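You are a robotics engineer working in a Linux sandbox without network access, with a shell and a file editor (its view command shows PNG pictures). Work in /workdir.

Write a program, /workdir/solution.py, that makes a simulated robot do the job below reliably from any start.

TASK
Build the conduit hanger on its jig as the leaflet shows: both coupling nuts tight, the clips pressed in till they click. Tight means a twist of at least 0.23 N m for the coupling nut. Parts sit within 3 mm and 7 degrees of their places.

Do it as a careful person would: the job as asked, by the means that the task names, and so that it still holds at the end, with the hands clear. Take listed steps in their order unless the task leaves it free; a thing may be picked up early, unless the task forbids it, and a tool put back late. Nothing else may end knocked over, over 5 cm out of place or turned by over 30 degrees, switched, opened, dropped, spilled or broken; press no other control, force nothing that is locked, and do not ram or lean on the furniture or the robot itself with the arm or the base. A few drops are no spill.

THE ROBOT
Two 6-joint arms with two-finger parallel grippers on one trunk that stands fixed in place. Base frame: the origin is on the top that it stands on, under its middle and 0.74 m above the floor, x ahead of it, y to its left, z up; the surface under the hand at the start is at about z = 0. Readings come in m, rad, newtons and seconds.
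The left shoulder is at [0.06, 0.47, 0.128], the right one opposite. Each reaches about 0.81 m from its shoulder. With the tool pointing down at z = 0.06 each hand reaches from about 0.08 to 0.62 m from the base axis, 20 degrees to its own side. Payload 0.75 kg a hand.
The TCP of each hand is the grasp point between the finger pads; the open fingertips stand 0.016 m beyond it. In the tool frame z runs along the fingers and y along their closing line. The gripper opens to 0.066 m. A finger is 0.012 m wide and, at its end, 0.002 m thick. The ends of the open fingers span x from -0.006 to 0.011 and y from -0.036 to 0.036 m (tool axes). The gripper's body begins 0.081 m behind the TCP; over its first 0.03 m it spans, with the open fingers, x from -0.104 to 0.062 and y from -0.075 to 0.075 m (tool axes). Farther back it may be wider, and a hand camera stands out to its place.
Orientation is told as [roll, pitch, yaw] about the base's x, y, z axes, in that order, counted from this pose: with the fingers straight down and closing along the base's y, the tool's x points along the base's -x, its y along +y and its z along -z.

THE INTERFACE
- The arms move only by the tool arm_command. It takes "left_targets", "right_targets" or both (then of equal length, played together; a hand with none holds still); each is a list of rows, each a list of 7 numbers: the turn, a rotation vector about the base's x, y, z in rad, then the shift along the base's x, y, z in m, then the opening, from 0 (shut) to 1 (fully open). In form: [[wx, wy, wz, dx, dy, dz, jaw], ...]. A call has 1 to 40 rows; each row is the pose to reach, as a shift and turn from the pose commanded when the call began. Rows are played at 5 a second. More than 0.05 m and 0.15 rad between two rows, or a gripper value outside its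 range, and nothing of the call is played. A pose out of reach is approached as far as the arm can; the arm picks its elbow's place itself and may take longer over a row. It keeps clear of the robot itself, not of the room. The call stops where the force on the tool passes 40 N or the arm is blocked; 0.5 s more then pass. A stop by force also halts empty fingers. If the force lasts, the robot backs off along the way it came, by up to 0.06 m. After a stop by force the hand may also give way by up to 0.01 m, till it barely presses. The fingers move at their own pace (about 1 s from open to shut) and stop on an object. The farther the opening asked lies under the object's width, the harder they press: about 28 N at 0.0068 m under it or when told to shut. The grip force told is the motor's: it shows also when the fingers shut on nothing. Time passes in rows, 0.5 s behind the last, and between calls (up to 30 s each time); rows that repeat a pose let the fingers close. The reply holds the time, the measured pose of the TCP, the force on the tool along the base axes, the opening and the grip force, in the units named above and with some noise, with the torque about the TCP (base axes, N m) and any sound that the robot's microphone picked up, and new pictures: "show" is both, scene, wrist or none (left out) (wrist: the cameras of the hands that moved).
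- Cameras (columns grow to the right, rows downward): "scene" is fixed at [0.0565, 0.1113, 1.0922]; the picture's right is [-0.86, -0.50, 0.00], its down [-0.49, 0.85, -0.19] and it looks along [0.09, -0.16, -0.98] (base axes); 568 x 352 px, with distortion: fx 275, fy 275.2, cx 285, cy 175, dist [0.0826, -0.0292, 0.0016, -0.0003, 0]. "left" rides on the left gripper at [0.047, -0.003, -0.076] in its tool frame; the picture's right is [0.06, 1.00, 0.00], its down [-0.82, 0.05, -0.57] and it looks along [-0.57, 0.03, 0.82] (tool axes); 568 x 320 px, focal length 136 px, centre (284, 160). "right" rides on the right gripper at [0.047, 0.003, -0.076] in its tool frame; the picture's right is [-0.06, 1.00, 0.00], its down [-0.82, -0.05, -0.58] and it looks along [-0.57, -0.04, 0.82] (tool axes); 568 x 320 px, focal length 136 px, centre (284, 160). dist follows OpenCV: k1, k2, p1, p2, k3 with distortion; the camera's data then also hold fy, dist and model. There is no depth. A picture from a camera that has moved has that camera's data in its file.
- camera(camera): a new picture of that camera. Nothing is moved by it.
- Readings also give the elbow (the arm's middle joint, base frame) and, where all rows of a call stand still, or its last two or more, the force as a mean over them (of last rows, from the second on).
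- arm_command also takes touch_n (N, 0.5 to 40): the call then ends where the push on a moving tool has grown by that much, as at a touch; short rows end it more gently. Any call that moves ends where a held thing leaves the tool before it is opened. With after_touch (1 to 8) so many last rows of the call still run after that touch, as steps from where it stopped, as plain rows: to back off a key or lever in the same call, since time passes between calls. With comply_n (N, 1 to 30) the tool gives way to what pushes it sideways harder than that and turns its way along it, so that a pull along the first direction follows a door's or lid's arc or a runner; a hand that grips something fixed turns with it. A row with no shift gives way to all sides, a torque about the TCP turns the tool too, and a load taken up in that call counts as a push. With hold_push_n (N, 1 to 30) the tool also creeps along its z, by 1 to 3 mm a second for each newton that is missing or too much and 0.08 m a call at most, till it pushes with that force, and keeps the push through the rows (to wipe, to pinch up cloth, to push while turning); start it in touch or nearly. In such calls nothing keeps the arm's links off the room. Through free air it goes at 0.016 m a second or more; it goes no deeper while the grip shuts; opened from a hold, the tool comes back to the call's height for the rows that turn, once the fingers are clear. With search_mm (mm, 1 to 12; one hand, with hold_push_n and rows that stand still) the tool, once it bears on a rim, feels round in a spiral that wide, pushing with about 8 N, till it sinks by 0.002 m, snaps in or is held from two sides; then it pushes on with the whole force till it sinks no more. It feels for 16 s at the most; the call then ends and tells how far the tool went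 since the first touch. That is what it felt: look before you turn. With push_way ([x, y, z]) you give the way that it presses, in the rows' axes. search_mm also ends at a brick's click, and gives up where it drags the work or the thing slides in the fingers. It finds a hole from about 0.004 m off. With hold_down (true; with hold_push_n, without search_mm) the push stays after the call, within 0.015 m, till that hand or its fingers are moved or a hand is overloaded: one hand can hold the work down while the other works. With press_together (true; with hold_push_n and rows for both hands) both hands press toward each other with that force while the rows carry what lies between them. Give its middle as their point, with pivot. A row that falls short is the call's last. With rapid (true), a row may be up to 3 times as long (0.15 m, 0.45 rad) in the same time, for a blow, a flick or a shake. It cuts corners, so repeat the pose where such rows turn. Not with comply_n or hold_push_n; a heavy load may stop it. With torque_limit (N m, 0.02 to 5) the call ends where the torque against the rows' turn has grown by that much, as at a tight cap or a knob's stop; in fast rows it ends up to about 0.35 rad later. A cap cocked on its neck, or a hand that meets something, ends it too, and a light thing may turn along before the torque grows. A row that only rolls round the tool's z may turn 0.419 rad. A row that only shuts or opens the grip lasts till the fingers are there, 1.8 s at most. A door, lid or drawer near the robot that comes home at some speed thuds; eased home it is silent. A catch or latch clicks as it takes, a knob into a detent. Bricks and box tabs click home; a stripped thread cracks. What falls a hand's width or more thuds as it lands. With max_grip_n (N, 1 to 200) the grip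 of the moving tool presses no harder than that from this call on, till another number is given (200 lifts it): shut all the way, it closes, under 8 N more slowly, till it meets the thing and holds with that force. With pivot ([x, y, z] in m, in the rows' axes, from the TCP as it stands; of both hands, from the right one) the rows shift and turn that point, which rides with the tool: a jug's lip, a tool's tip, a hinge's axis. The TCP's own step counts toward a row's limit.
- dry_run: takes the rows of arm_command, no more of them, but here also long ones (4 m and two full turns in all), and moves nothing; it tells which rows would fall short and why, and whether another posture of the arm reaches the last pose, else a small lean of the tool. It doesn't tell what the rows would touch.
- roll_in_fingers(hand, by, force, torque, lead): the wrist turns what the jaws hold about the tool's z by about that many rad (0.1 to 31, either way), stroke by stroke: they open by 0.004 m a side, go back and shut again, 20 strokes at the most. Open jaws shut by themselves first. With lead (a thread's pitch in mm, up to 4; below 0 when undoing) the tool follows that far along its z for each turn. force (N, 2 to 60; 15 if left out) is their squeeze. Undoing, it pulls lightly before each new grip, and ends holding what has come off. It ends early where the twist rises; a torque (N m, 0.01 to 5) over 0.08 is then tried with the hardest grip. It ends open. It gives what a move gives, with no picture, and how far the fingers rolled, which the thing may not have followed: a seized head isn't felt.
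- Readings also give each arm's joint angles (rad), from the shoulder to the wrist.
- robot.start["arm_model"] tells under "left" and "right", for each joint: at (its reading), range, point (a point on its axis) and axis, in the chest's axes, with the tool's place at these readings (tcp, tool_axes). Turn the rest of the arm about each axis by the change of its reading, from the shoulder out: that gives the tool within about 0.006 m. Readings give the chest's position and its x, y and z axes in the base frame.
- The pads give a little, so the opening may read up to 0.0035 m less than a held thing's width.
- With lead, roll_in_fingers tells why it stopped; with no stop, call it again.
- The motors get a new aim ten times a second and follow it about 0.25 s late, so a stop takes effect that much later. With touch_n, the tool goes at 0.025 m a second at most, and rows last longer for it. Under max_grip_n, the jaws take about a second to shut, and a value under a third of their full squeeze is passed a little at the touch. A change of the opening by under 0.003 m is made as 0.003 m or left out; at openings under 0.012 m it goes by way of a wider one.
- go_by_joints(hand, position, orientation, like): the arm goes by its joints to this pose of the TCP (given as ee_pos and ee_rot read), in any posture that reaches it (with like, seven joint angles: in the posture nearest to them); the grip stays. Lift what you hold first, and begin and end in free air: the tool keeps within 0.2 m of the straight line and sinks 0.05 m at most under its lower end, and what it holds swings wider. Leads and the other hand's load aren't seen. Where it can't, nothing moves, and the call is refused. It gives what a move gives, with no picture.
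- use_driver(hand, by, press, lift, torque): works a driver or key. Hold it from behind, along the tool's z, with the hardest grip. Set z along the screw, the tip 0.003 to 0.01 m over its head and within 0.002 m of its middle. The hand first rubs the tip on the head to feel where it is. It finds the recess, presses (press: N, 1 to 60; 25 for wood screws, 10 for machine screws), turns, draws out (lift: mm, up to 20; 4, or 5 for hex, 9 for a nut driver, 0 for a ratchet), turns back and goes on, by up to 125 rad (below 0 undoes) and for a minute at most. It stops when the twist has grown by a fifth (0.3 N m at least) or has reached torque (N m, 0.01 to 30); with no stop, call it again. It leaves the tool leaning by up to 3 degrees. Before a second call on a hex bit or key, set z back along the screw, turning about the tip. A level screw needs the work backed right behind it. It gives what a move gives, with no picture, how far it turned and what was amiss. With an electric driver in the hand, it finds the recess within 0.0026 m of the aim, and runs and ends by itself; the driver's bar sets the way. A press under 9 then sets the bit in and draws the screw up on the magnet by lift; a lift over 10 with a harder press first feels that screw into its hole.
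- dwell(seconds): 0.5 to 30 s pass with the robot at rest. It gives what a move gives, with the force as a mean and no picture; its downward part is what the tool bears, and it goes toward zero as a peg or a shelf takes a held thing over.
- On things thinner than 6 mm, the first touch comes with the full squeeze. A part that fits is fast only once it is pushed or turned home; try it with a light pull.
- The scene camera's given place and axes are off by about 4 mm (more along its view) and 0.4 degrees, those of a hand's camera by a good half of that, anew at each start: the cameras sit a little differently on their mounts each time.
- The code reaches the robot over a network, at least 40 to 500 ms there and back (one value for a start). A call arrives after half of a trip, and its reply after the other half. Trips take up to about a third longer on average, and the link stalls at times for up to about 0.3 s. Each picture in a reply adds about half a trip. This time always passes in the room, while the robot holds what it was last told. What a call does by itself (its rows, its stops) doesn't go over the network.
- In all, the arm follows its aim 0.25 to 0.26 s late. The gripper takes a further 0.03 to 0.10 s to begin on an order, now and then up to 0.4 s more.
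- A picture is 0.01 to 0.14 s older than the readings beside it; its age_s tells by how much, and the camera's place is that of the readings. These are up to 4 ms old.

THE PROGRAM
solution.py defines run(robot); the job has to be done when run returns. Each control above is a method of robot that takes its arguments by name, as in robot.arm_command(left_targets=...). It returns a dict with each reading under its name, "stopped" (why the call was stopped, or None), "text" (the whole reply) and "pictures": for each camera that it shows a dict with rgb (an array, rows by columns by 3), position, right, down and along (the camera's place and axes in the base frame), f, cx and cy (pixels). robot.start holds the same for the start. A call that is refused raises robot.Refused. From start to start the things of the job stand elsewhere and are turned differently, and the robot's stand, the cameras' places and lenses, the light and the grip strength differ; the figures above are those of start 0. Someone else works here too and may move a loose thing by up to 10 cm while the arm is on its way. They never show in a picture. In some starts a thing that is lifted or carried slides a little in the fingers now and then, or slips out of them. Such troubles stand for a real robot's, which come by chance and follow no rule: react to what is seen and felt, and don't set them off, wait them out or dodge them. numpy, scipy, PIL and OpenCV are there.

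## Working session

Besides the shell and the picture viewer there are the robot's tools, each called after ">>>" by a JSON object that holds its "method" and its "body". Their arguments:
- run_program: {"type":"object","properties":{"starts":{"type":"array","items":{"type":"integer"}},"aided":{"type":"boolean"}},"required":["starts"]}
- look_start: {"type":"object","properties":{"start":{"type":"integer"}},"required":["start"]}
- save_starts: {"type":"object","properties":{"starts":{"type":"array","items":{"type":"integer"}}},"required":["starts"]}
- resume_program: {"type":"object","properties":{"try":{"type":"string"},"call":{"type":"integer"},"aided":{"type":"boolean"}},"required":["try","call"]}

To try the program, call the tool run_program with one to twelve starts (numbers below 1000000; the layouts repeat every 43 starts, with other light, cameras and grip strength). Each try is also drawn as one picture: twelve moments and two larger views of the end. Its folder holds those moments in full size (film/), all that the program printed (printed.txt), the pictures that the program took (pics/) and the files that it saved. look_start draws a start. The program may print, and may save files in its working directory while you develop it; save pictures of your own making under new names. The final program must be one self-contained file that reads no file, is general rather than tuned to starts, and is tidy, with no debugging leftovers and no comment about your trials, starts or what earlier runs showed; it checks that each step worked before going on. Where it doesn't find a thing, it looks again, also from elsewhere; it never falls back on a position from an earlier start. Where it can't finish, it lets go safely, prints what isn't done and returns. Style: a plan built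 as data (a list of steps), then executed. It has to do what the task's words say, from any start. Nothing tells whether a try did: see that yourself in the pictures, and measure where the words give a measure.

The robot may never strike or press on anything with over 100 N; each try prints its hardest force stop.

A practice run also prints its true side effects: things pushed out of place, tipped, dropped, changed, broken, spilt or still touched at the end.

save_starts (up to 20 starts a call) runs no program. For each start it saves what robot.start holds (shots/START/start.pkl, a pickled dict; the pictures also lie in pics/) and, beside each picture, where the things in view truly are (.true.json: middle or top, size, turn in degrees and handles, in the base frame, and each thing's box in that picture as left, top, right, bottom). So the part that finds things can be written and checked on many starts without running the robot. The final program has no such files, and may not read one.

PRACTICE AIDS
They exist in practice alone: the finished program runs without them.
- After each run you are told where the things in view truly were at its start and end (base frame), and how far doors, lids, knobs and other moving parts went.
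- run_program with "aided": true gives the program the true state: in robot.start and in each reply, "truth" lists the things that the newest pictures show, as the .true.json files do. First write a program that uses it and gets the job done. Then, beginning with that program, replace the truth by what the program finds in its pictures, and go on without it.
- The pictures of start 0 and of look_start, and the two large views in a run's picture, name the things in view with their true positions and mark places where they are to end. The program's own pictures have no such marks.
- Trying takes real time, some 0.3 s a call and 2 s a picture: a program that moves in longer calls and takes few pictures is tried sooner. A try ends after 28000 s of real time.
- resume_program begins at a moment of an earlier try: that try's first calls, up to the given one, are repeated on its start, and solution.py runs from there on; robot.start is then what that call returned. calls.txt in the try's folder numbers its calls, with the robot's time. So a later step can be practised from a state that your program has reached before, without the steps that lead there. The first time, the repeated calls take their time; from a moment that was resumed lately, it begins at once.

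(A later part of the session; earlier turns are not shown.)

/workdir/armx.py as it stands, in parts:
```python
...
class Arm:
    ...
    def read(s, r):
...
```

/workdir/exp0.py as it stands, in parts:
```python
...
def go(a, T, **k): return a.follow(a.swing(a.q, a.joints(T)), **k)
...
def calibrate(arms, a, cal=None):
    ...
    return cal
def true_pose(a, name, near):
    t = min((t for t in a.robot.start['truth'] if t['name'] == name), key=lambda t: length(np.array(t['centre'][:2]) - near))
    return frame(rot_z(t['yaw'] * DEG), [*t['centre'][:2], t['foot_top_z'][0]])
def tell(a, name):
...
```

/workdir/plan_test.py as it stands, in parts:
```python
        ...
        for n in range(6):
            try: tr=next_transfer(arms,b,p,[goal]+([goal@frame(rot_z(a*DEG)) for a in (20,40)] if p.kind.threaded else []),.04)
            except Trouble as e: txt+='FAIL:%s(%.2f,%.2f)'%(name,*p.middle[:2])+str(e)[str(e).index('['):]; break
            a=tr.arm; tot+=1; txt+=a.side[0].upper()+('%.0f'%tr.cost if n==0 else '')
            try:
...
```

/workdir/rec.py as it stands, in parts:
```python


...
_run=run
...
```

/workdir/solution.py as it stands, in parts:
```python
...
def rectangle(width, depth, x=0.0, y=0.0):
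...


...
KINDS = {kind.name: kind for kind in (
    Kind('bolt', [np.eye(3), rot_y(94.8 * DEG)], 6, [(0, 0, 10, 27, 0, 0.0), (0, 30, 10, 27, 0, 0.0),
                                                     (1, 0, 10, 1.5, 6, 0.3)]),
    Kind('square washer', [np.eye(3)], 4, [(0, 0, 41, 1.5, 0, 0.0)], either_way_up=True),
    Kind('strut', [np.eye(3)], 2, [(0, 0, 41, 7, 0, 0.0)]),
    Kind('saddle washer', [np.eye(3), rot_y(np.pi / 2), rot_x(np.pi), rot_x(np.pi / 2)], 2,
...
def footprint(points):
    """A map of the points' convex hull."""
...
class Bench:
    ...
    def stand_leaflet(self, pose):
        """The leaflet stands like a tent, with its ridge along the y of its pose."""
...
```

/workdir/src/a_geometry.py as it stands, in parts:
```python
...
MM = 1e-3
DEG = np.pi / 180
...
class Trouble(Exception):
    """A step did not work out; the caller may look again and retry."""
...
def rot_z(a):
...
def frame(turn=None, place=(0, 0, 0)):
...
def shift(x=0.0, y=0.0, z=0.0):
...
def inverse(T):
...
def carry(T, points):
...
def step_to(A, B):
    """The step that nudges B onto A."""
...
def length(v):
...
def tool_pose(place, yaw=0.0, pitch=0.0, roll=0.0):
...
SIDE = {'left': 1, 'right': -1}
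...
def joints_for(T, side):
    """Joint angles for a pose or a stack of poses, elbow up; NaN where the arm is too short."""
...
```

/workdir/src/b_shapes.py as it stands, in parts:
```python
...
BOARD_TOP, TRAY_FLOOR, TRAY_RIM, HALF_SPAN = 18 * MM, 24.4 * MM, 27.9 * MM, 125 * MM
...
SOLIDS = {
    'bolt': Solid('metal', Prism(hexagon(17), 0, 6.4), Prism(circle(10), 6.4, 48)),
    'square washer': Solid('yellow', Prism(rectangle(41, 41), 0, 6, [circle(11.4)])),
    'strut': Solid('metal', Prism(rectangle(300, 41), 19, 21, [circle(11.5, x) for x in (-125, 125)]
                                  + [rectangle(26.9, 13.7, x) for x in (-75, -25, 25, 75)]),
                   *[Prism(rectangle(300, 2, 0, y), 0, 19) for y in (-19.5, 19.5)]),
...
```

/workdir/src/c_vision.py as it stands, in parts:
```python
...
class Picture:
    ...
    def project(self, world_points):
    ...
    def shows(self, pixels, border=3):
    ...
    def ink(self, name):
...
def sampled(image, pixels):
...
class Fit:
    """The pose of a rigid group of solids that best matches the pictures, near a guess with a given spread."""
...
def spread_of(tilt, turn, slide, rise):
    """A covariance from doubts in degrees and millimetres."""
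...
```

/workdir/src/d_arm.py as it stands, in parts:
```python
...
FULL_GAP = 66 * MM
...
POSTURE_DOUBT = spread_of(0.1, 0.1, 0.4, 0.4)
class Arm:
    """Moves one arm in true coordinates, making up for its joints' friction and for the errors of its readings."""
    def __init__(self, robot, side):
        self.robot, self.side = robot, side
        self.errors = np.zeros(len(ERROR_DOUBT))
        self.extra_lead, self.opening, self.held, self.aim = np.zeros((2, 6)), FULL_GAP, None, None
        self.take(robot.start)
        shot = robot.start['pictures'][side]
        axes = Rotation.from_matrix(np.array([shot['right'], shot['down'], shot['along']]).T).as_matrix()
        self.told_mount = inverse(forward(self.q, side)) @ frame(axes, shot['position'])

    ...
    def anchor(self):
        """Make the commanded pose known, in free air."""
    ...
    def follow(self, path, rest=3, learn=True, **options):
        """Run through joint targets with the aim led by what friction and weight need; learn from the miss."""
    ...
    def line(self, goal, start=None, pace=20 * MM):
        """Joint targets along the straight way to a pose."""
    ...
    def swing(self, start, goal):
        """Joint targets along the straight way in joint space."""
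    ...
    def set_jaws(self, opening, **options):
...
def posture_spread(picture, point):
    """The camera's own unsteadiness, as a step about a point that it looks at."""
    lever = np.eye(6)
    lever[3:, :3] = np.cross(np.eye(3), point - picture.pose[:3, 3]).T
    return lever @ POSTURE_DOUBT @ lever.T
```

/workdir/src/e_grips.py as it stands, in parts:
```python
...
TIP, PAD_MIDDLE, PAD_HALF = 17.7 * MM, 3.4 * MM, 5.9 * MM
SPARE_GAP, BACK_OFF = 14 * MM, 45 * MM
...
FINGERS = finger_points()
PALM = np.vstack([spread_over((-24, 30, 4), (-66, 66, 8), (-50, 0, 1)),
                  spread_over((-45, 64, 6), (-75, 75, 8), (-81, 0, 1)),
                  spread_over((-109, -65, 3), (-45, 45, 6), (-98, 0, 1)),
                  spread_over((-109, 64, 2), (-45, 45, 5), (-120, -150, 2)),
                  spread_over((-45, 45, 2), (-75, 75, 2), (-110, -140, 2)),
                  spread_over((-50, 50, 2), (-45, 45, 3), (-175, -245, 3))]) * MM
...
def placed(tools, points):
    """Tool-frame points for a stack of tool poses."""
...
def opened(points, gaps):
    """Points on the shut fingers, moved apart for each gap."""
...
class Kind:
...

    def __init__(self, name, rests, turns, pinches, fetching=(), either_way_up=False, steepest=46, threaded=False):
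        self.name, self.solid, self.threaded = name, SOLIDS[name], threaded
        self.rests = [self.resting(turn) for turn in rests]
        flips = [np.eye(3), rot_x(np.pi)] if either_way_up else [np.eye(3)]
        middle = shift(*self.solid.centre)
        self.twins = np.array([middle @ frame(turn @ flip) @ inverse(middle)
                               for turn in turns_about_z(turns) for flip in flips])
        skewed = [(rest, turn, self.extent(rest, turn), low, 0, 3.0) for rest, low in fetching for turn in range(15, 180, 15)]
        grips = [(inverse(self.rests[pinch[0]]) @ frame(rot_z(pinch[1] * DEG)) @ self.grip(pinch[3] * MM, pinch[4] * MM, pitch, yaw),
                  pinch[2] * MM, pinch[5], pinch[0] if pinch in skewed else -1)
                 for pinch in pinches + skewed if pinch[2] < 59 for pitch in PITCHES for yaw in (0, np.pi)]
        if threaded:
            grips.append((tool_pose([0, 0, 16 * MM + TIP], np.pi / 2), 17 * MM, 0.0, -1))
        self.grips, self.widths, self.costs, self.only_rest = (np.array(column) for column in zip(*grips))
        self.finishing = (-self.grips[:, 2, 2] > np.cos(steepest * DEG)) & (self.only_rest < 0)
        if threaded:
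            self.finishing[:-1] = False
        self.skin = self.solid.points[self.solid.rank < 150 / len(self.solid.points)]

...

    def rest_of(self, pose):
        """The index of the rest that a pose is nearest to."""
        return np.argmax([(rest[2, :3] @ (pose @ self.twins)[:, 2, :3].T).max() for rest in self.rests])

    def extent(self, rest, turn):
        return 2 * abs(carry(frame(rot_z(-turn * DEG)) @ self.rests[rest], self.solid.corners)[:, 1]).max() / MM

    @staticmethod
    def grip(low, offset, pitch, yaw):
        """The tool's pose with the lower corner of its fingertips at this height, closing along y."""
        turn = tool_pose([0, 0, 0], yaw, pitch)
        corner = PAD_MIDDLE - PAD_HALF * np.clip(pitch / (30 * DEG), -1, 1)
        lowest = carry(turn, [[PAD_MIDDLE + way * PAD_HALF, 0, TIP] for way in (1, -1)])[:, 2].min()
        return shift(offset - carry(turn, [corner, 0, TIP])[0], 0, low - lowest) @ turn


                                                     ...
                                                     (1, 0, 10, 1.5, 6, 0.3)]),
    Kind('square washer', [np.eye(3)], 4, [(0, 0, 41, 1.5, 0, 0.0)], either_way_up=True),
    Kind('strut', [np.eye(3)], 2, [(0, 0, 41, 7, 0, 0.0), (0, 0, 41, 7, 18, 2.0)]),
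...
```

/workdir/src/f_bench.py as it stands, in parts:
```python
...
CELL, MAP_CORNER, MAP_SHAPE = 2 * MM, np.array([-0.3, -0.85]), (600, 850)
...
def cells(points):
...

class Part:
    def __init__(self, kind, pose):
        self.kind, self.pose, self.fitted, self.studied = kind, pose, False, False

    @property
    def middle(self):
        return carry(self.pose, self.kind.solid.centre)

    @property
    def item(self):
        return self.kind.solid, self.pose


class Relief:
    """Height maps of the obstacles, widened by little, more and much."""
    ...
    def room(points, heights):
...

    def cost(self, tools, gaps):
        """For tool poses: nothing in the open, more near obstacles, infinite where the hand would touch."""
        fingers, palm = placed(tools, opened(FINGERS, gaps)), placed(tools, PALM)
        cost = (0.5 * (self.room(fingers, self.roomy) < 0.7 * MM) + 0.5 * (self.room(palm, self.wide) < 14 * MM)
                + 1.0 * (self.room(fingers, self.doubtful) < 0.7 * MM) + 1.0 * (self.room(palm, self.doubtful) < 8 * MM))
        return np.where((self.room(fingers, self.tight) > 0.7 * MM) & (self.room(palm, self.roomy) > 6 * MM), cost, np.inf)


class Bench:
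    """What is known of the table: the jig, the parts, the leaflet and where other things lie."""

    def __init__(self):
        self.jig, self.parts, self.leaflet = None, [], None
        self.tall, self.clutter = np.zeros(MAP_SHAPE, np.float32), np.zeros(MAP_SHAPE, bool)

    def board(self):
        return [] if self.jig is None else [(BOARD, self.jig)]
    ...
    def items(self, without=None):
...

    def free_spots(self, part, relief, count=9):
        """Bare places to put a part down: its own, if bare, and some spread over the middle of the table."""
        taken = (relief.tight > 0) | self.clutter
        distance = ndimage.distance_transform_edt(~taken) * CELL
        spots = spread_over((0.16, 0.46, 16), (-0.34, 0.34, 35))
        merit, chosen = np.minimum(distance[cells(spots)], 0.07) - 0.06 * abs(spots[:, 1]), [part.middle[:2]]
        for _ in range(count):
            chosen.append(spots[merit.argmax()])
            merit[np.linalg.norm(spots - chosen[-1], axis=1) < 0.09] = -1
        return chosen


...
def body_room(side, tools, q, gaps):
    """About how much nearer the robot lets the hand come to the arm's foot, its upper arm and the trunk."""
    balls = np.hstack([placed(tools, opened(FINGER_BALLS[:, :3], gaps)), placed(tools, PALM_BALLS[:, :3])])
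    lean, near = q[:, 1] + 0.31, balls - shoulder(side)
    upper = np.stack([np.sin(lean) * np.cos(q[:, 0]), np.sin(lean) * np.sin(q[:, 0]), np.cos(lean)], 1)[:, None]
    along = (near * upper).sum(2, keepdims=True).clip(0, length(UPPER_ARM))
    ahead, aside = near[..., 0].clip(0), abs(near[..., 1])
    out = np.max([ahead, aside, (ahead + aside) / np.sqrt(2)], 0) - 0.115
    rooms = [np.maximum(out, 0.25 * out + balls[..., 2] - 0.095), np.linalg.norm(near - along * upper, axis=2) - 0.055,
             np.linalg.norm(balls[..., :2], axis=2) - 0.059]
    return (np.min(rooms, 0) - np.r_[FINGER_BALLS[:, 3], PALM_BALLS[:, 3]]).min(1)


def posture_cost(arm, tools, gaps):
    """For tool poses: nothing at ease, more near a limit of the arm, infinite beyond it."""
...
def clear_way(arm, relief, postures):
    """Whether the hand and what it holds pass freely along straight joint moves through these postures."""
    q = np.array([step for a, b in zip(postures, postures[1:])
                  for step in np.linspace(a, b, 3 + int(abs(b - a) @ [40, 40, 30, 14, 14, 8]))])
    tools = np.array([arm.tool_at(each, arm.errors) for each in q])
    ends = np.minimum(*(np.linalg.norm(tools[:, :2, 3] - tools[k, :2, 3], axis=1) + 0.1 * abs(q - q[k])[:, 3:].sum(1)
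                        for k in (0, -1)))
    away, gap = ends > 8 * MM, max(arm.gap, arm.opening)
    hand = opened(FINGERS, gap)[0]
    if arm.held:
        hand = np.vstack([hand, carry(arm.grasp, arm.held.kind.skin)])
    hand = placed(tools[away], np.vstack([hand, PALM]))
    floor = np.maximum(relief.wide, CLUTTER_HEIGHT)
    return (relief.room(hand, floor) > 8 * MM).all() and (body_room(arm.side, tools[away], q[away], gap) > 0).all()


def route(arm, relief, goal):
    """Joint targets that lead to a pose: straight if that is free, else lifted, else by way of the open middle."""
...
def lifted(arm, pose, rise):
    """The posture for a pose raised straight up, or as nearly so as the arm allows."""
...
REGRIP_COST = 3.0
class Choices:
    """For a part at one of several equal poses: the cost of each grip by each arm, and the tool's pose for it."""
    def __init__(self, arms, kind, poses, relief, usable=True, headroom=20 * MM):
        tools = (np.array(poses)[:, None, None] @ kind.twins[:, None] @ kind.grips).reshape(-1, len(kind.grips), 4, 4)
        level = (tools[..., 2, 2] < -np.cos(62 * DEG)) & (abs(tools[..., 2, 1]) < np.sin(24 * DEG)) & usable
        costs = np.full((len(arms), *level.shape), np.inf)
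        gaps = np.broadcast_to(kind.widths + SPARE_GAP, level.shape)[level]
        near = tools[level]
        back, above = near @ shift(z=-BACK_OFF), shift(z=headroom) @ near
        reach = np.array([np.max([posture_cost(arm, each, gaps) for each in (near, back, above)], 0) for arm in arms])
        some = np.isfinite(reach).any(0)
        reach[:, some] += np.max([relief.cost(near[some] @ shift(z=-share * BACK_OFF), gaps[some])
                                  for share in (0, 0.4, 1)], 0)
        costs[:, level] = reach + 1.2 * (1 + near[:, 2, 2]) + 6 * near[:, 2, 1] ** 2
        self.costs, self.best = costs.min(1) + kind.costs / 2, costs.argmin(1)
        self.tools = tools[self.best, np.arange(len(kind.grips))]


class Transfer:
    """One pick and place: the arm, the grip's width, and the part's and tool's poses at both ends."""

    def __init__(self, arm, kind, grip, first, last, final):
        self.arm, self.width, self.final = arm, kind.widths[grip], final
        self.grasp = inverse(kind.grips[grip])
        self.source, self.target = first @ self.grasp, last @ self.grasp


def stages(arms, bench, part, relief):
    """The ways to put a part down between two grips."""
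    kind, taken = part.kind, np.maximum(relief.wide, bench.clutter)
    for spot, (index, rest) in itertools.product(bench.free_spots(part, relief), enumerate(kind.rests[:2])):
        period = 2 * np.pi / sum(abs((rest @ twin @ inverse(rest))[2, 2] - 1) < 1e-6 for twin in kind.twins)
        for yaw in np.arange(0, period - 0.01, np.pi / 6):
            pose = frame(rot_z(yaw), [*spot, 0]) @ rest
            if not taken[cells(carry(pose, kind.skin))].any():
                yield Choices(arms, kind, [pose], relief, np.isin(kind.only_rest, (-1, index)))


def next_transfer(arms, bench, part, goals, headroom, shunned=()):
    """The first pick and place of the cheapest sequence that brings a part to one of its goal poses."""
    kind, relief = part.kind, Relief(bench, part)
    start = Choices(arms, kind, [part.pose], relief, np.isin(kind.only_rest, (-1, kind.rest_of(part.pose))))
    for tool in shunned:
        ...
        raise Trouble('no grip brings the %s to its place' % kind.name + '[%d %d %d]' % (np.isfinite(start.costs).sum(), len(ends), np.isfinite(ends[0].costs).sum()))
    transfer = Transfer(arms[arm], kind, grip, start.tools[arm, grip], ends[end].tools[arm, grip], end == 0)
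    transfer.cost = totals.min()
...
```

```bash
cd /workdir && pkill -f plan_test; python - <<'E'
s=open('src/f_bench.py').read()
a=s.index("    @staticmethod\n    def room"); b=s.index("class Bench")
s=s[:a]+'''    def cost(self, tools, gaps):
        """For tool poses: nothing in the open, more near obstacles, infinite where the hand would touch."""
        touching, near, unsure = rooms(placed(tools, opened(FINGERS, gaps)), self.tight, self.roomy, self.doubtful)
        palm_touching, palm_near, palm_unsure = rooms(placed(tools, PALM), self.roomy, self.wide, self.doubtful)
        cost = 0.5 * (near < 0.7 * MM) + 0.5 * (palm_near < 14 * MM) + 1.0 * (unsure < 0.7 * MM) + (palm_unsure < 8 * MM)
        return np.where((touching > 0.7 * MM) & (palm_touching > 6 * MM), cost, np.inf)


'''+s[b:]
s=s.replace('''class Part:''','''def rooms(points, *maps):
    """The least height of each set of points over each height map."""
    index = np.ravel_multi_index(cells(points), MAP_SHAPE)
    return [(points[..., 2] - heights.take(index)).min(-1) for heights in maps]


class Part:''')
s=s.replace("    rooms = [np.maximum(out","    distances = [np.maximum(out").replace("             np.linalg.norm(balls[..., :2]","                 np.linalg.norm(balls[..., :2]").replace("np.min(rooms, 0)","np.min(distances, 0)")
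s=s.replace("(relief.room(hand, floor) > 8 * MM).all()","(rooms(hand, floor)[0] > 8 * MM).all()").replace("for share in (0, 0.4, 1)], 0)","for share in (0, 0.5)], 0)")
s=s.replace('''    def free_spots(self, part, relief, count=9):
        """Bare places to put a part down: its own, if bare, and some spread over the middle of the table."""''','''    def free_spots(self, relief, count=9):
        """The barest places in the middle of the table, spread out."""''').replace("abs(spots[:, 1]), [part.middle[:2]]","abs(spots[:, 1]), []")
s=s.replace('''        reach = np.array([np.max([posture_cost(arm, each, gaps) for each in (near, back, above)], 0) for arm in arms])
''','''        reach = np.array([posture_cost(arm, np.vstack([near, back, above]), np.tile(gaps, 3)).reshape(3, -1).max(0)
                          for arm in arms])
''')
a=s.index("def stages(")
s=s[:a]+'''def stages(arms, kind, spot, relief, usable):
    """The ways to put a part down at a spot between two grips."""
    for index, rest in enumerate(kind.rests[:2]):
        period = 2 * np.pi / sum((rest @ twin @ inverse(rest))[2, 2] > 0.999 for twin in kind.twins)
        for yaw in np.arange(0, period - 0.01, np.pi / (12 if kind.solid.radius > 0.1 else 6)):
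            pose = frame(rot_z(yaw), [*spot, 0]) @ rest
            if not np.maximum(relief.wide, relief.doubtful)[cells(carry(pose, kind.skin))].any():
                yield Choices(arms, kind, [pose], relief, usable & np.isin(kind.only_rest, (-1, index)))


def first_grips(arms, part, relief):
    kind = part.kind
    return Choices(arms, kind, [part.pose], relief, np.isin(kind.only_rest, (-1, kind.rest_of(part.pose))))


def next_transfer(arms, bench, part, goals, shunned=(), aside=False):
    """The first pick and place of the cheapest sequence that brings a part to one of its goal poses.

    With aside, that first one takes the part to a bare spot elsewhere.
    """
    kind, relief = part.kind, Relief(bench, part)
    start = first_grips(arms, part, relief)
    for tool in shunned:
        start.costs += 5.0 * (abs(start.tools - tool)[..., :3, :3].max((-1, -2)) < 0.2)
    ends = [Choices(arms, kind, goals, relief, kind.finishing, headroom=40 * MM)]
    usable = (kind.only_rest < 0) | (start.costs.min(0) < start.costs.min() + 0.5)
    spots = ([] if aside else [part.middle[:2]]) + bench.free_spots(relief)
    for tried in range(len(spots) + 1):
        costs, onward = np.array([end.costs for end in ends]), np.r_[0, np.full(len(ends) - 1, np.inf)]
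        for _ in range(4):
            holding = (costs + onward[:, None, None]).min(0)
            onward[1:] = (costs[1:] + np.where(kind.only_rest < 0, holding, np.inf)).min((1, 2)) + REGRIP_COST
        onward[0] = np.inf if aside else 0
        totals = start.costs + costs + onward[:, None, None]
        if tried == len(spots) or totals.min() <= start.costs.min() + REGRIP_COST + 0.6 * tried:
            break
        ends += stages(arms, kind, spots[tried], relief, usable)
    if not np.isfinite(totals.min()):
        raise Trouble('no grip brings the %s to its place' % kind.name)
    end, arm, grip = np.unravel_index(totals.argmin(), totals.shape)
    return Transfer(arms[arm], kind, grip, ends[end].tools[arm, grip], end == 0)
'''
a=s.index("class Transfer"); b=s.index("def stages(")
s=s[:a]+'''class Transfer:
    """One pick and place: the arm, the part's pose in its grip, and the pose where the part is to be let go."""

    def __init__(self, arm, kind, grip, last_tool, final):
        self.arm, self.width, self.skewed, self.final = arm, kind.widths[grip], kind.only_rest[grip] >= 0, final
        self.grasp = inverse(kind.grips[grip])
        self.target = last_tool @ self.grasp


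'''+s[b:]
s=s.replace("        self.tools = tools[self.best, np.arange(len(kind.grips))]\n","        self.tools = tools[self.best, np.arange(len(kind.grips))]\n").replace("self.costs, self.best = costs.min(1) + kind.costs / 2, costs.argmin(1)\n        self.tools = tools[self.best, ","self.costs, self.tools = costs.min(1) + kind.costs / 2, tools[costs.argmin(1), ")
s=s.replace("def __init__(self, arm, kind, grip, last_tool, final):","def __init__(self, arm, kind, grip, first_tool, last_tool, final):").replace("        self.target = last_tool @ self.grasp","        self.source, self.target = first_tool @ self.grasp, last_tool @ self.grasp").replace("kind, grip, ends[end].tools[arm, grip], end == 0)","kind, grip, start.tools[arm, grip], ends[end].tools[arm, grip], end == 0)")
s=s.replace("            if not np.maximum(relief.wide, relief.doubtful)[cells(carry(pose, kind.skin))].any():","            under = cells(carry(pose, kind.skin))\n            if not relief.wide[under].any() and not relief.doubtful[under].any():")
open('src/f_bench.py','w').write(s)
s=open('plan_test.py').read()
s=s.replace("+str(e)[str(e).index('['):]","").replace(" else []),.04)"," else []))").replace("+('%.0f'%tr.cost if n==0 else '')","+'*'*int(tr.skewed)")
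open('plan_test.py','w').write(s)
s=open('src/c_vision.py').read()
s+='''

def spread_about(spread, axes, pivot, point):
    """A covariance given in some axes and about a pivot, as one in the base's axes about another point."""
    lever = np.kron(np.eye(2), axes)
    lever[3:, :3] = np.cross(axes.T, point - pivot).T
    return lever @ spread @ lever.T


class Patch:
    """A square of a level plane as several pictures show it in one ink, to try silhouettes against."""

    def __init__(self, pictures, ink, centre, half, cell=MM):
        self.centre, self.cell, self.half = np.asarray(centre), cell, round(half / cell)
        steps = np.arange(-self.half, self.half + 1) * cell
        places = (self.centre + np.dstack([*np.meshgrid(steps, steps), np.zeros((len(steps),) * 2)])).reshape(-1, 3)
        self.views = []
        for picture in pictures:
            pixels = picture.project(places)
            shown = picture.shows(pixels).reshape(len(steps), -1).astype(np.float32)
            if shown.mean() > 0.1:
                inked = sampled(picture.ink(ink), pixels.reshape(*shown.shape, 2)) / 255
                self.views.append((picture.pose[:3, 3], inked * shown, shown))

    def silhouette(self, eye, items, half):
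        mask = np.zeros((2 * half + 1,) * 2, np.uint8)
        for solid, pose in items:
            for prism in solid.prisms:
                rays = carry(pose, np.array(prism.rings)) - eye
                hits = eye + rays * (self.centre[2] - eye[2]) / np.minimum(rays[..., 2:], -1e-3)
                low, high = (((hits - self.centre)[..., :2] / self.cell + half) * 8).round().astype(np.int32)
                for face in [low, high, *np.stack([low, high, np.roll(high, 1, 0), np.roll(low, 1, 0)], 1)]:
                    cv2.fillPoly(mask, [face], 1, shift=3)
        return mask

    def match(self, members, pose, reach):
        """The level shift of solids that best covers the ink and leaves a band around them bare: (merit, pose)."""
        half, sums = self.half - round(reach / self.cell), np.zeros((4, 1, 1))
        for eye, inked, shown in self.views:
            inside = self.silhouette(eye, [(solid, pose @ offset) for solid, offset in members], half)
            band = cv2.dilate(inside, np.ones((2 * max(2, round(4 * MM / self.cell)) + 1,) * 2, np.uint8)) - inside
            sums = sums + [cv2.matchTemplate(image, mask.astype(np.float32), cv2.TM_CCORR)
                           for mask in (inside, band) for image in (inked, shown)]
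        merit = sums[0] / (sums[1] + 0.3 * sums[1].max() + 1) * 1.3 - sums[2] / (sums[3] + 1)
        row, column = np.array(np.unravel_index(merit.argmax(), merit.shape)) - (len(merit) - 1) / 2
        return merit.max(), shift(column * self.cell, row * self.cell) @ pose
'''
open('src/c_vision.py','w').write(s)
s=open('src/d_arm.py').read()
a=s.index("    lever = np.eye(6)")
s=s[:a]+"    return spread_about(POSTURE_DOUBT, np.eye(3), picture.pose[:3, 3], point)\n"
s=s.replace("self.extra_lead, self.opening, self.held, self.aim = np.zeros((2, 6)), FULL_GAP, None, None","self.extra_lead, self.opening, self.aim = np.zeros((2, 6)), FULL_GAP, None\n        self.held, self.grasp = None, np.eye(4)")
open('src/d_arm.py','w').write(s)
E
cat > src/g_looking.py <<'E'


# ---------------------------------------------------------------- looking at things

ALONE = np.eye(4)
PARKING = {side: tool_pose([0.27, 0.5 * way, 0.22]) for side, way in SIDE.items()}


def yaws_of(kind, rest, step):
    """Turns about the upright, this far apart, that make a resting part look different."""
    period = 2 * np.pi / sum((rest @ twin @ inverse(rest))[2, 2] > 0.999 for twin in kind.twins)
    return np.arange(0, period - 0.01, step)


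def recognise(pictures, kinds, place, reach, others):
    """The best of all ways that one of these kinds could rest near a place: (merit, kind, fit)."""
    radius = max(kind.solid.radius for kind in kinds)
    patch = Patch(pictures, kinds[0].solid.ink, [*place[:2], 12 * MM], 1.2 * radius + reach + 18 * MM, max(MM, radius / 50))
    if not patch.views:
        return 0.0, kinds[0], None
    guesses = [(*patch.match([(kind.solid, ALONE)], frame(rot_z(yaw), [*place[:2], kind.floor]) @ rest, reach), kind)
               for kind in kinds for rest in kind.rests for yaw in yaws_of(kind, rest, min(20 * DEG, 0.008 / radius))]
    guesses.sort(key=lambda guess: -guess[0])
    results = []
    for merit, pose, kind in guesses[:3]:
        middle = carry(pose, kind.solid.centre)
        spread = spread_about(spread_of(0.2, min(7, 0.15 / radius), 1.5, 1), np.eye(3), middle, pose[:3, 3])
        fit = Fit(pictures, [(kind.solid, ALONE)], pose, spread, others)
        results.append((merit + fit.support, kind, fit))
    return max(results, key=lambda result: result[0])


def viewpoints(point):
    """Tool poses from which the hand's camera has a point in its free view, and the camera's offset from it."""
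    tools = []
    for yaw, pitch, distance, aside in itertools.product(np.arange(12) * np.pi / 6, np.radians([0, -22, 22, -42, 42]),
                                                         (0.14, 0.18, 0.24, 0.31), (0, -0.5, 0.5)):
        tools.append(tool_pose(point, yaw, pitch) @ shift(0.12 * distance - 0.047, aside * distance, 0.076 - distance))
    tools = np.array(tools)
    return tools, placed(tools, np.array([[0.047, 0, -0.076]]))[:, 0] - point


class Looker:
    """Both arms and what they know of the table; moves them safely and takes pictures."""

    def __init__(self, robot):
        self.robot, self.bench = robot, Bench()
        self.arms = [Arm(robot, side) for side in SIDE]
        for arm in self.arms:
            arm.anchor()

    def move(self, arm, path, **options):
        """Follow joint targets; if the arm is stopped, ease it off and raise Trouble."""
        if arm.follow(path, **options):
            return
        reason = arm.reply['stopped'] or 'a pose was out of reach'
        arm.follow(arm.swing(arm.q, lifted(arm, arm.pose, 15 * MM)), rest=1)
        arm.anchor()
        raise Trouble(reason)

    def travel(self, arm, goal, **options):
        """Go to a pose by a free way, with the other arm parked."""
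        for other in self.arms:
            if other is not arm and length(other.pose[:3, 3] - PARKING[other.side][:3, 3]) > 0.04:
                self.move(other, route(other, Relief(self.bench, other.held), PARKING[other.side]), rest=0)
        self.move(arm, route(arm, Relief(self.bench, arm.held), goal), **options)

    def view_costs(self, arm, point, earlier):
        tools, offsets = viewpoints(point)
        distances = np.linalg.norm(offsets, axis=1)
        ways = offsets / distances[:, None]
        costs = posture_cost(arm, tools, FULL_GAP) + 12 * distances + 3 * (0.85 - ways[:, 2]).clip(0)
        for picture in earlier:
            before = picture.pose[:3, 3] - point
            costs += 9 * (ways @ before / length(before) - 0.75).clip(0)
        some, relief = np.isfinite(costs), Relief(self.bench)
        sights = point + offsets[some, None] * np.linspace(0.25, 1, 8)[:, None]
        costs[some] += (relief.cost(shift(z=-18 * MM) @ tools[some], FULL_GAP) + 3 * (rooms(sights, relief.tight)[0] < 0)
                        + 0.25 * abs(joints_for(tools[some], arm.side) - arm.q).max(1))
        return tools, costs

    def look_at(self, point, earlier=(), arm=None):
        """A close picture of a point, from another side than the earlier ones: (arm, picture)."""
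        arms = self.arms if arm is None else [arm]
        tools, costs = zip(*(self.view_costs(each, point, earlier) for each in arms))
        costs = np.array(costs) + [[0.6 * (length(each.pose[:3, 3] - point) > 0.25)] for each in arms]
        for which, index in zip(*np.unravel_index(np.argsort(costs, None)[:4], costs.shape)):
            if np.isfinite(costs[which, index]):
                arms[which].opening = FULL_GAP
                try:
                    self.travel(arms[which], tools[which][index], rest=2, show='wrist')
                    return arms[which], arms[which].picture()
                except Trouble:
                    continue
        raise Trouble('a place cannot be looked at')

    def two_looks(self, point, arm=None):
        arm, first = self.look_at(point, arm=arm)
        return [first, self.look_at(point, [first], arm)[1]]

    def study(self, part):
        """Find how a loose part lies, from close by."""
        pictures, others, solid = self.two_looks(part.middle), self.bench.items(part), part.kind.solid
        merit, kind, fit = recognise(pictures, [part.kind], part.middle, 14 * MM, others)
        middle = carry(fit.pose, solid.centre)
        free = Fit(pictures, [(solid, ALONE)], fit.pose,
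                   spread_about(spread_of(min(7, 0.15 / solid.radius), 3, 2, 4), np.eye(3), middle, fit.pose[:3, 3]), others)
        print('study', kind.name, kind.rest_of(fit.pose), '%.2f %.2f %.2f' % (merit - fit.support, fit.support, free.support), step_to(free.pose, fit.pose) * 1e3, fit.pose[2, 3] * 1e3)
        part.pose, part.studied = (free if free.support > 1.15 * fit.support else fit).pose, True
E
cat > src/i_handling.py <<'E'


# ---------------------------------------------------------------- handling the parts

IN_HAND = np.diag(np.r_[np.array([0.7, 3, 0.7]) * DEG, np.array([1.5, 0.4, 1.5]) * MM] ** 2)
PADS = np.array([PAD_MIDDLE, 0, TIP - 5 * MM])


class Handler(Looker):
    """Picks parts up, puts them down and fits them."""

    def go_straight(self, arm, goal, pace=12 * MM, **options):
        self.move(arm, arm.line(goal, pace=pace), **options)

    def take(self, part, transfer):
        arm, solid, others = transfer.arm, part.kind.solid, self.bench.items(part)
        arm.opening = min(FULL_GAP, transfer.width + SPARE_GAP)
        pose = transfer.source
        self.travel(arm, pose @ inverse(transfer.grasp) @ shift(z=-BACK_OFF), show='wrist')
        spread = spread_about(spread_of(0.3, min(3, 0.1 / solid.radius), 2, 0.5), np.eye(3), part.middle, pose[:3, 3])
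        fit = Fit([arm.picture()], [(solid, ALONE)], pose, spread, others)
        print(' take', arm.side, 'pitch %.0f w %.0f' % (np.degrees(np.arcsin(-(fit.pose @ inverse(transfer.grasp))[2, 0])), transfer.width * 1e3), '%.2f' % fit.support, step_to(fit.pose, pose) * 1e3, end=' ')
        part.pose = fit.pose
        tool = part.pose @ inverse(transfer.grasp)
        self.go_straight(arm, tool)
        if length(step_to(tool, arm.pose)[3:]) > 1.5 * MM:
            self.go_straight(arm, tool, learn=False)
        print('miss', step_to(arm.pose, tool)[3:] * 1e3, end=' ')
        arm.grasp = transfer.grasp.copy()
        arm.grasp[:3, 3] += (step_to(tool, arm.pose)[3:] @ tool[:3, :3]) * [1, 0, 1]
        arm.set_jaws(0)
        print('gap %.1f' % (arm.gap * 1e3))
        arm.held = part
        self.go_straight(arm, shift(z=20 * MM) @ arm.pose, rest=1)

    def see_held(self, arm, picture, doubt=1.0):
        """Update how the held part sits between the fingers."""
        pose, solid = arm.pose @ arm.grasp, arm.held.kind.solid
        spread = spread_about(IN_HAND * doubt ** 2, arm.pose[:3, :3], carry(arm.pose, PADS), pose[:3, 3])
        fit = Fit([picture], [(solid, ALONE)], pose, spread, self.bench.items(arm.held))
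        new = inverse(arm.pose) @ fit.pose
        print('  held %.2f %d' % (fit.support, fit.count), step_to(new, arm.grasp) * 1e3, end=' ')
        arm.grasp = new

    def let_go(self, arm, pose, spare=SPARE_GAP):
        part, arm.held = arm.held, None
        part.pose = pose
        arm.set_jaws(arm.gap + spare)
        self.go_straight(arm, arm.pose @ shift(z=-BACK_OFF), show='wrist', learn=False)
        spread = spread_about(spread_of(0.3, min(4, 0.1 / part.kind.solid.radius), 1.5, 0.5), np.eye(3), part.middle, pose[:3, 3])
        fit = Fit([arm.picture()], [(part.kind.solid, ALONE)], pose, spread, self.bench.items(part))
        print(' left %.2f' % fit.support, step_to(fit.pose, pose) * 1e3); tell(arm, part)
        part.pose = fit.pose

    def put_down(self, transfer):
        arm = transfer.arm
        self.travel(arm, shift(z=20 * MM) @ transfer.target @ inverse(arm.grasp), show='wrist')
        self.see_held(arm, arm.picture())
        self.go_straight(arm, shift(z=-1 * MM) @ transfer.target @ inverse(arm.grasp), pace=5 * MM, learn=False)
        self.let_go(arm, transfer.target)

    def align(self, transfer, base, members, entry):
        """Bring the held part to just above where it enters; return the seat's pose as seen from here."""
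        arm, part = transfer.arm, transfer.arm.held
        offset = inverse(base) @ transfer.target
        under = Relief(self.bench, part).wide[cells(carry(transfer.target, part.kind.skin))].max()
        rise = max(under - transfer.target[2, 3], entry) + 10 * MM
        self.travel(arm, shift(z=rise) @ transfer.target @ inverse(arm.grasp), show='wrist')
        for look in range(5):
            picture = arm.picture()
            self.see_held(arm, picture, 1.0 if look == 0 else 0.3)
            fit = Fit([picture], members, base, posture_spread(picture, base[:3, 3]), [(part.kind.solid, arm.pose @ arm.grasp)])
            hover = shift(z=entry + 2.5 * MM) @ fit.pose @ offset
            miss = step_to(hover, arm.pose @ arm.grasp)
            print('seat %.2f %d' % (fit.support, fit.count), step_to(fit.pose, base)[2:] * 1e3, 'miss', miss * 1e3)
            if look and length(miss[3:5]) + abs(miss[2]) * min(part.kind.solid.radius, HALF_SPAN) * 0.5 < 0.6 * MM:
                break
            self.go_straight(arm, hover @ inverse(arm.grasp), pace=8 * MM, show='wrist')
        return fit.pose @ offset
E
python - <<'E'
s=open('/workdir/src/e_grips.py').read()
s=s.replace("steepest=46, threaded=False):\n        self.name, self.solid, self.threaded = name, SOLIDS[name], threaded","steepest=46, threaded=False,\n                 floor=0.0):\n        self.name, self.solid, self.threaded, self.floor = name, SOLIDS[name], threaded, floor")
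s=s.replace("0, 0.0)], either_way_up=True),","0, 0.0)], either_way_up=True, floor=14 * MM),")
open('/workdir/src/e_grips.py','w').write(s)
E
(timeout 200 python plan_test.py '[0,5,7]' > o1.txt 2>&1 &) ; timeout 200 python plan_test.py '[18,33,36]' > o2.txt 2>&1; sleep 3; cat o1.txt o2.txt
```

```text
0 L L L L L L L LLL RR RL RL RR RL 19s
5 L R L LR R L R R*LL R*RR R R R*RR RR 15s
7 L L L L L L L LL RR L LL RLR RR 9s
60
18 L L L LR L L LR RL FAIL:coupling nut(0.07,-0.13) RL FAIL:large clip(0.08,-0.05) R*LL RR 19s
33 L L L L L L L FAIL:coupling nut(0.09,-0.04) RR RL R*RL RLL R*RR 19s
36 L R L L R L L RL RLR R RR R*LR RR 10s
58
```

```bash
cd /workdir && cat > exp.py <<'E'
import os, pickle
NAMES={'hex bolt':'bolt','slotted strut':'strut','small conduit clip':'small clip','large conduit clip':'large clip'}
def tell(a, part):
    ts = [t for t in a.reply.get('truth', []) if NAMES.get(t['name'], t['name']) == part.kind.name]
    if ts: t = min(ts, key=lambda t: length(np.array(t['centre']) - part.middle)); print('   truth', (np.array(t['centre']) * 1e3).astype(int), t['yaw'], t['tilt'], 'mine', part.middle * 1e3)
ST=[('bolt',-125,18,6.4),('bolt',125,18,6.4),('square washer',-125,27.1,39),('square washer',125,27.1,39),('strut',0,30.4,16.6),('saddle washer',-125,40.8,14.6),('saddle washer',125,40.8,14.6),('coupling nut',-125,64,2),('coupling nut',125,64,2),('small clip',-75,42.4,9),('large clip',-25,42.4,9),('large clip',25,42.4,9),('small clip',75,42.4,9)]
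def dump(h, k):
    r = h.robot; h.robot = None
    for a in h.arms: a.robot = None
    rs = [a.reply for a in h.arms]
    for a in h.arms: a.reply = {'pictures': {}}
    pickle.dump(([a.__dict__ | {'held': None} for a in h.arms], h.bench.jig, h.bench.leaflet, np.packbits(h.bench.clutter), [(p.kind.name, p.pose, p.fitted, p.studied) for p in h.bench.parts]), open('state%d.pkl' % k, 'wb')); h.robot = r
    for a, x in zip(h.arms, rs): a.robot = r; a.reply = x
    print('== step', k, 'call', r.n, 'cpu %.0f' % _tm.process_time())
def undump(robot, data):
    arms, jig, leaflet, clutter, parts = pickle.loads(data); h = Handler.__new__(Handler); h.robot = robot; h.bench = b = Bench(); h.arms = []
    for d in arms: a = Arm.__new__(Arm); a.__dict__ = d; a.robot = robot; a.take(robot.start); h.arms.append(a)
    b.jig = jig; b.stand_leaflet(leaflet); b.clutter = np.unpackbits(clutter).reshape(MAP_SHAPE) > 0
    for n, pose, f, s in parts: p = Part(KINDS[n], pose); p.fitted, p.studied = f, s; b.parts.append(p)
    return h
def begin(robot):
    h = Handler(robot); a, b = h.arms
    go(b, PARKING['right'], rest=0); cal = calibrate(h.arms, a); go(a, PARKING['left'], rest=0); calibrate(h.arms, b, cal); h.bench.jig = cal.jig
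    for t in {tuple(t['centre']): t for t in robot.start['truth']}.values():
        n = NAMES.get(t['name'], t['name']); P = frame(rot_z(t['yaw'] * DEG), t['centre'])
        if n in KINDS: k = KINDS[n]; h.bench.parts.append(Part(k, frame(rot_z(t['yaw'] * DEG + (t['tilt'] > 45) * np.pi / 2), [*t['centre'][:2], k.floor]) @ k.rests[int(t['tilt'] > 45)]))
        if 'leaflet' in n: h.bench.stand_leaflet(P @ frame(rot_z(np.pi / 2)))
        if n in ('spanner', 'clip holder', 'washer holder'): h.bench.clutter |= footprint(carry(P, np.c_[rectangle(*t['size'][:2]), np.zeros(4)]))
    return h
def info(a): return '%s f %s t %s' % (a.reply['stopped'], a.reply[a.side + '_wrist_force'], [l for l in a.reply['text'].split('\n') if not l.startswith(('left_', 'right_', 'time', 'chest', 'truth'))][:3])
def fit_in(h, tr, x, entry):
    a = tr.arm; part = a.held; base = h.bench.jig @ shift(x); items = [it for it in h.bench.items(part) if abs(carry(inverse(base), it[1][:3, 3])[0]) < .03 or it[0] is SOLIDS['strut'] or part.kind.name == 'strut']
    members = [(s, inverse(base) @ p) for s, p in items]
    for attempt in range(4):
        seat = h.align(tr, base, members, entry); T = seat @ inverse(a.grasp)
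        if part.kind.threaded:
            a.follow(a.line(shift(z=-.002) @ T, pace=.003), learn=False, show='wrist'); print(' on', step_to(a.pose, T) * 1e3, info(a)); tell(a, part)
            for k in range(3):
                r = h.robot.roll_in_fingers(hand=a.side, by=30, force=20, torque=.35, lead=1.5); a.take(r); print(' roll', r['time_s'], step_to(a.pose, T) * 1e3, a.gap, info(a)); tell(a, part)
            a.aim = a.q.copy(); a.opening = a.gap; a.gap = .017; h.let_go(a, shift(z=-.0072) @ seat); a.anchor(); return
        depth = max(entry - .006, -.001) if entry > .01 else -.001
        a.follow(a.line(shift(z=depth) @ T, pace=.003), learn=False); lag = step_to(a.pose, shift(z=depth) @ T); print(' in', lag * 1e3, info(a))
        if 'clip' in part.kind.name:
            for d in (.005, .012, .022, .035):
                a.follow(a.line(shift(z=-d) @ T, pace=.003), learn=False, show='wrist'); print(' push', d, step_to(a.pose, T) * 1e3, info(a)); h.see_held(a, a.picture())
                if 'click' in a.reply['text']: break
            a.follow(a.line(T, pace=.005), learn=False); break
        if lag[5] < .0035:
            if depth > 0: a.follow(a.line(shift(z=-.001) @ T, pace=.005), learn=False); print(' home', step_to(a.pose, T) * 1e3, info(a))
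            break
    h.let_go(a, shift(z=-.0027 * ('square' in part.kind.name)) @ seat); part.pose = shift(z=-.0027 * ('square' in part.kind.name)) @ tr.target
def run(robot):
    np.set_printoptions(precision=1, suppress=True, linewidth=200, formatter={'float': lambda x: '%.1f' % x if abs(x) < 10 else '%.0f' % x})
    h = undump(robot, STATE) if FIRST else begin(robot)
    for k, (name, x, z, entry) in list(enumerate(ST))[FIRST:LAST]:
        dump(h, k); goal = h.bench.jig @ shift(x * MM, 0, z * MM); part = min([p for p in h.bench.parts if p.kind.name == name and not p.fitted], key=lambda p: length(p.middle - goal[:3, 3]))
        h.study(part)
        for n in range(5):
            tr = next_transfer(h.arms, h.bench, part, [goal] + [goal @ frame(rot_z(a * DEG)) for a in (20, 40) if part.kind.threaded]); lead = tr.arm.extra_lead.copy()
            h.take(part, tr)
            if tr.final: fit_in(h, tr, x * MM, entry * MM); part.fitted = True
            else: h.put_down(tr)
            if name == 'strut': tr.arm.extra_lead = lead
            if tr.final: break
    dump(h, LAST)
E
cat > mk.sh <<'E'
# usage: mk.sh FIRST LAST [statefile]
python - "$@" <<'P' > /tmp/head.py
import sys
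print('FIRST, LAST = %s, %s' % (sys.argv[1], sys.argv[2]))
if len(sys.argv) > 3:
    import zlib,base64; print('import zlib,base64; STATE = zlib.decompress(base64.b64decode(%r))' % base64.b64encode(zlib.compress(open(sys.argv[3], 'rb').read())))
P
cat src/*.py /tmp/head.py exp0.py exp.py rec.py > solution.py
E
python - <<'E'
s=open('/workdir/exp0.py').read(); s=s[:s.index('def true_pose')]; open('/workdir/exp0.py','w').write(s)
E
sh mk.sh 0 13; python -c "import solution"
```

```text
(no output)
```

>>> {"method": "run_program", "body": {"starts": [0], "aided": true}}

```text
start 0: the program crashed; ended at 280 s after 97 calls; force stops 0; side effects: ch strut is still touched; picture: runs/017_start0/film.png
truly, at the start (base frame, m): slotted strut middle [0.131, 0.088, 0.011], turned -98.0 degrees; hex bolt middle [0.309, 0.42, 0.024], turned 68.0 degrees; square washer middle [0.391, 0.319, 0.017], turned -112.0 degrees; saddle washer middle [0.262, 0.332, 0.008], turned 40.0 degrees; hex bolt middle [0.211, 0.431, 0.024], turned 157.0 degrees; square washer middle [0.364, 0.252, 0.017], turned -112.0 degrees; saddle washer middle [0.396, 0.126, 0.008], turned -161.0 degrees; coupling nut middle [0.269, -0.42, 0.009], turned -135.0 degrees; coupling nut middle [0.407, 0.057, 0.009], turned -84.0 degrees; small conduit clip middle [0.186, -0.386, 0.011], turned -65.0 degrees; large conduit clip middle [0.424, -0.301, 0.014], turned 132.0 degrees; large conduit clip middle [0.484, -0.204, 0.016], turned 31.0 degrees; small conduit clip middle [0.283, -0.204, 0.011], turned -102.0 degrees; washer holder middle [0.378, 0.286, 0.007], turned -112.0 degrees; clip holder middle [0.35, -0.25, 0.008], turned -90.0 degrees; conduit hanger leaflet middle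 [0.606, 0.087, 0.133], turned -93.0 degrees
truly, at the end (base frame, m): slotted strut middle [0.129, 0.091, 0.024], turned -98.0 degrees; square washer middle [0.279, -0.075, 0.027], turned -180.0 degrees; saddle washer middle [0.262, 0.332, 0.008], turned 40.0 degrees; hex bolt middle [0.28, -0.075, 0.042], turned -90.0 degrees; square washer middle [0.279, 0.175, 0.027], turned 180.0 degrees; saddle washer middle [0.396, 0.126, 0.008], turned -161.0 degrees; coupling nut middle [0.269, -0.42, 0.009], turned -135.0 degrees; coupling nut middle [0.407, 0.057, 0.009], turned -84.0 degrees; small conduit clip middle [0.186, -0.386, 0.011], turned -65.0 degrees; large conduit clip middle [0.424, -0.301, 0.014], turned 132.0 degrees; large conduit clip middle [0.484, -0.204, 0.016], turned 31.0 degrees; small conduit clip middle [0.283, -0.204, 0.011], turned -102.0 degrees; washer holder middle [0.378, 0.285, 0.007], turned -112.0 degrees; clip holder middle [0.35, -0.25, 0.008], turned -90.0 degrees; spanner middle [0.459, -0.273, 0.005], turned -94.0 degrees
2] t ["left joints allow a turn about the tool's z of: [2.269, -3.665]"]
 home [1.5 2.9 -0.5 0.1 -0.2 -0.8] None f [1.1, -0.3, 1.4] t ["left joints allow a turn about the tool's z of: [2.269, -3.665]"]
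 left 0.61 [0.7 -0.1 -5.9 0.1 0.0 -0.4]
   truth [279 175  27] 180.0 0 mine [277 171 28]
== step 3 call 78 cpu 26
study square washer 0 0.83 0.69 0.69 [9.1 3.6 0.3 -0.0 0.0 0.0] 14.653234153247961
 take left pitch 15 w 41 0.70 [-0.3 0.5 -4.8 0.0 -0.4 -0.3] miss [0.1 -1.4 -0.4] gap 40.3
  held 0.74 148 [1.5 -1.2 3.9 -0.1 -0.0 -0.5] seat 0.43 434 [5.2 0.1 0.2 1.1] miss [-0.4 1.4 8.3 -0.0 -0.5 -5.3]
  held 0.75 150 [0.2 0.1 0.5 -0.0 -0.0 0.0] seat 0.46 419 [4.4 -0.2 0.1 1.6] miss [-6.2 1.3 0.4 -0.3 0.0 2.6]
 in [5.2 -1.5 -0.3 0.2 1.5 -1.4] None f [4.0, -8.5, -0.3] t ["left joints allow a turn about the tool's z of: [2.443, -3.491]"]
 home [3.8 2.5 -3.1 -0.1 0.4 -1.3] None f [0.2, -2.3, 1.1] t ["left joints allow a turn about the tool's z of: [2.443, -3.491]"]
 left 0.56 [1.5 -0.3 -1.9 -0.3 0.7 -0.7]
   truth [279 -75  27] -180.0 0 mine [274 -80 29]
== step 4 call 90 cpu 28
study strut 0 0.70 0.66 0.67 [1.1 5.3 0.0 -0.1 0.0 -0.0] -0.3022893658414963
 take left pitch -30 w 41 0.83 [-5.4 0.6 1.2 0.0 -0.0 0.5] miss [-0.4 -0.7 0.7] gap 40.9
Traceback (most recent call last):
  File "solution.py", line 1363, in run
    def run(robot): _run(Recorder(robot)); print('cpu %.0f'%_tm.process_time())
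                    ~~~~^^^^^^^^^^^^^^^^^
  File "solution.py", line 1342, in run
    if tr.final: fit_in(h, tr, x * MM, entry * MM); part.fitted = True
                 ~~~~~~^^^^^^^^^^^^^^^^^^^^^^^^^^^
  File "solution.py", line 1316, in fit_in
    seat = h.align(tr, base, members, entry); T = seat @ inverse(a.grasp)
  File "solution.py", line 1242, in align
    self.travel(arm, shift(z=rise) @ transfer.target @ inverse(arm.grasp), show='wrist')
    ~~~~~~~~~~~^^^^^^^^^^^^^^^^^^^^^^^^^^^^^^^^^^^^^^^^^^^^^^^^^^^^^^^^^^^^^^^^^^^^^^^^^
  File "solution.py", line 1131, in travel
    self.move(arm, route(arm, Relief(self.bench, arm.held), goal), **options)
                   ~~~~~^^^^^^^^^^^^^^^^^^^^^^^^^^^^^^^^^^^^^^^^^
  File "solution.py", line 978, in route
    raise Trouble('no free way for the %s arm' % arm.side)
<run_path>.Trouble: no free way for the left arm
```

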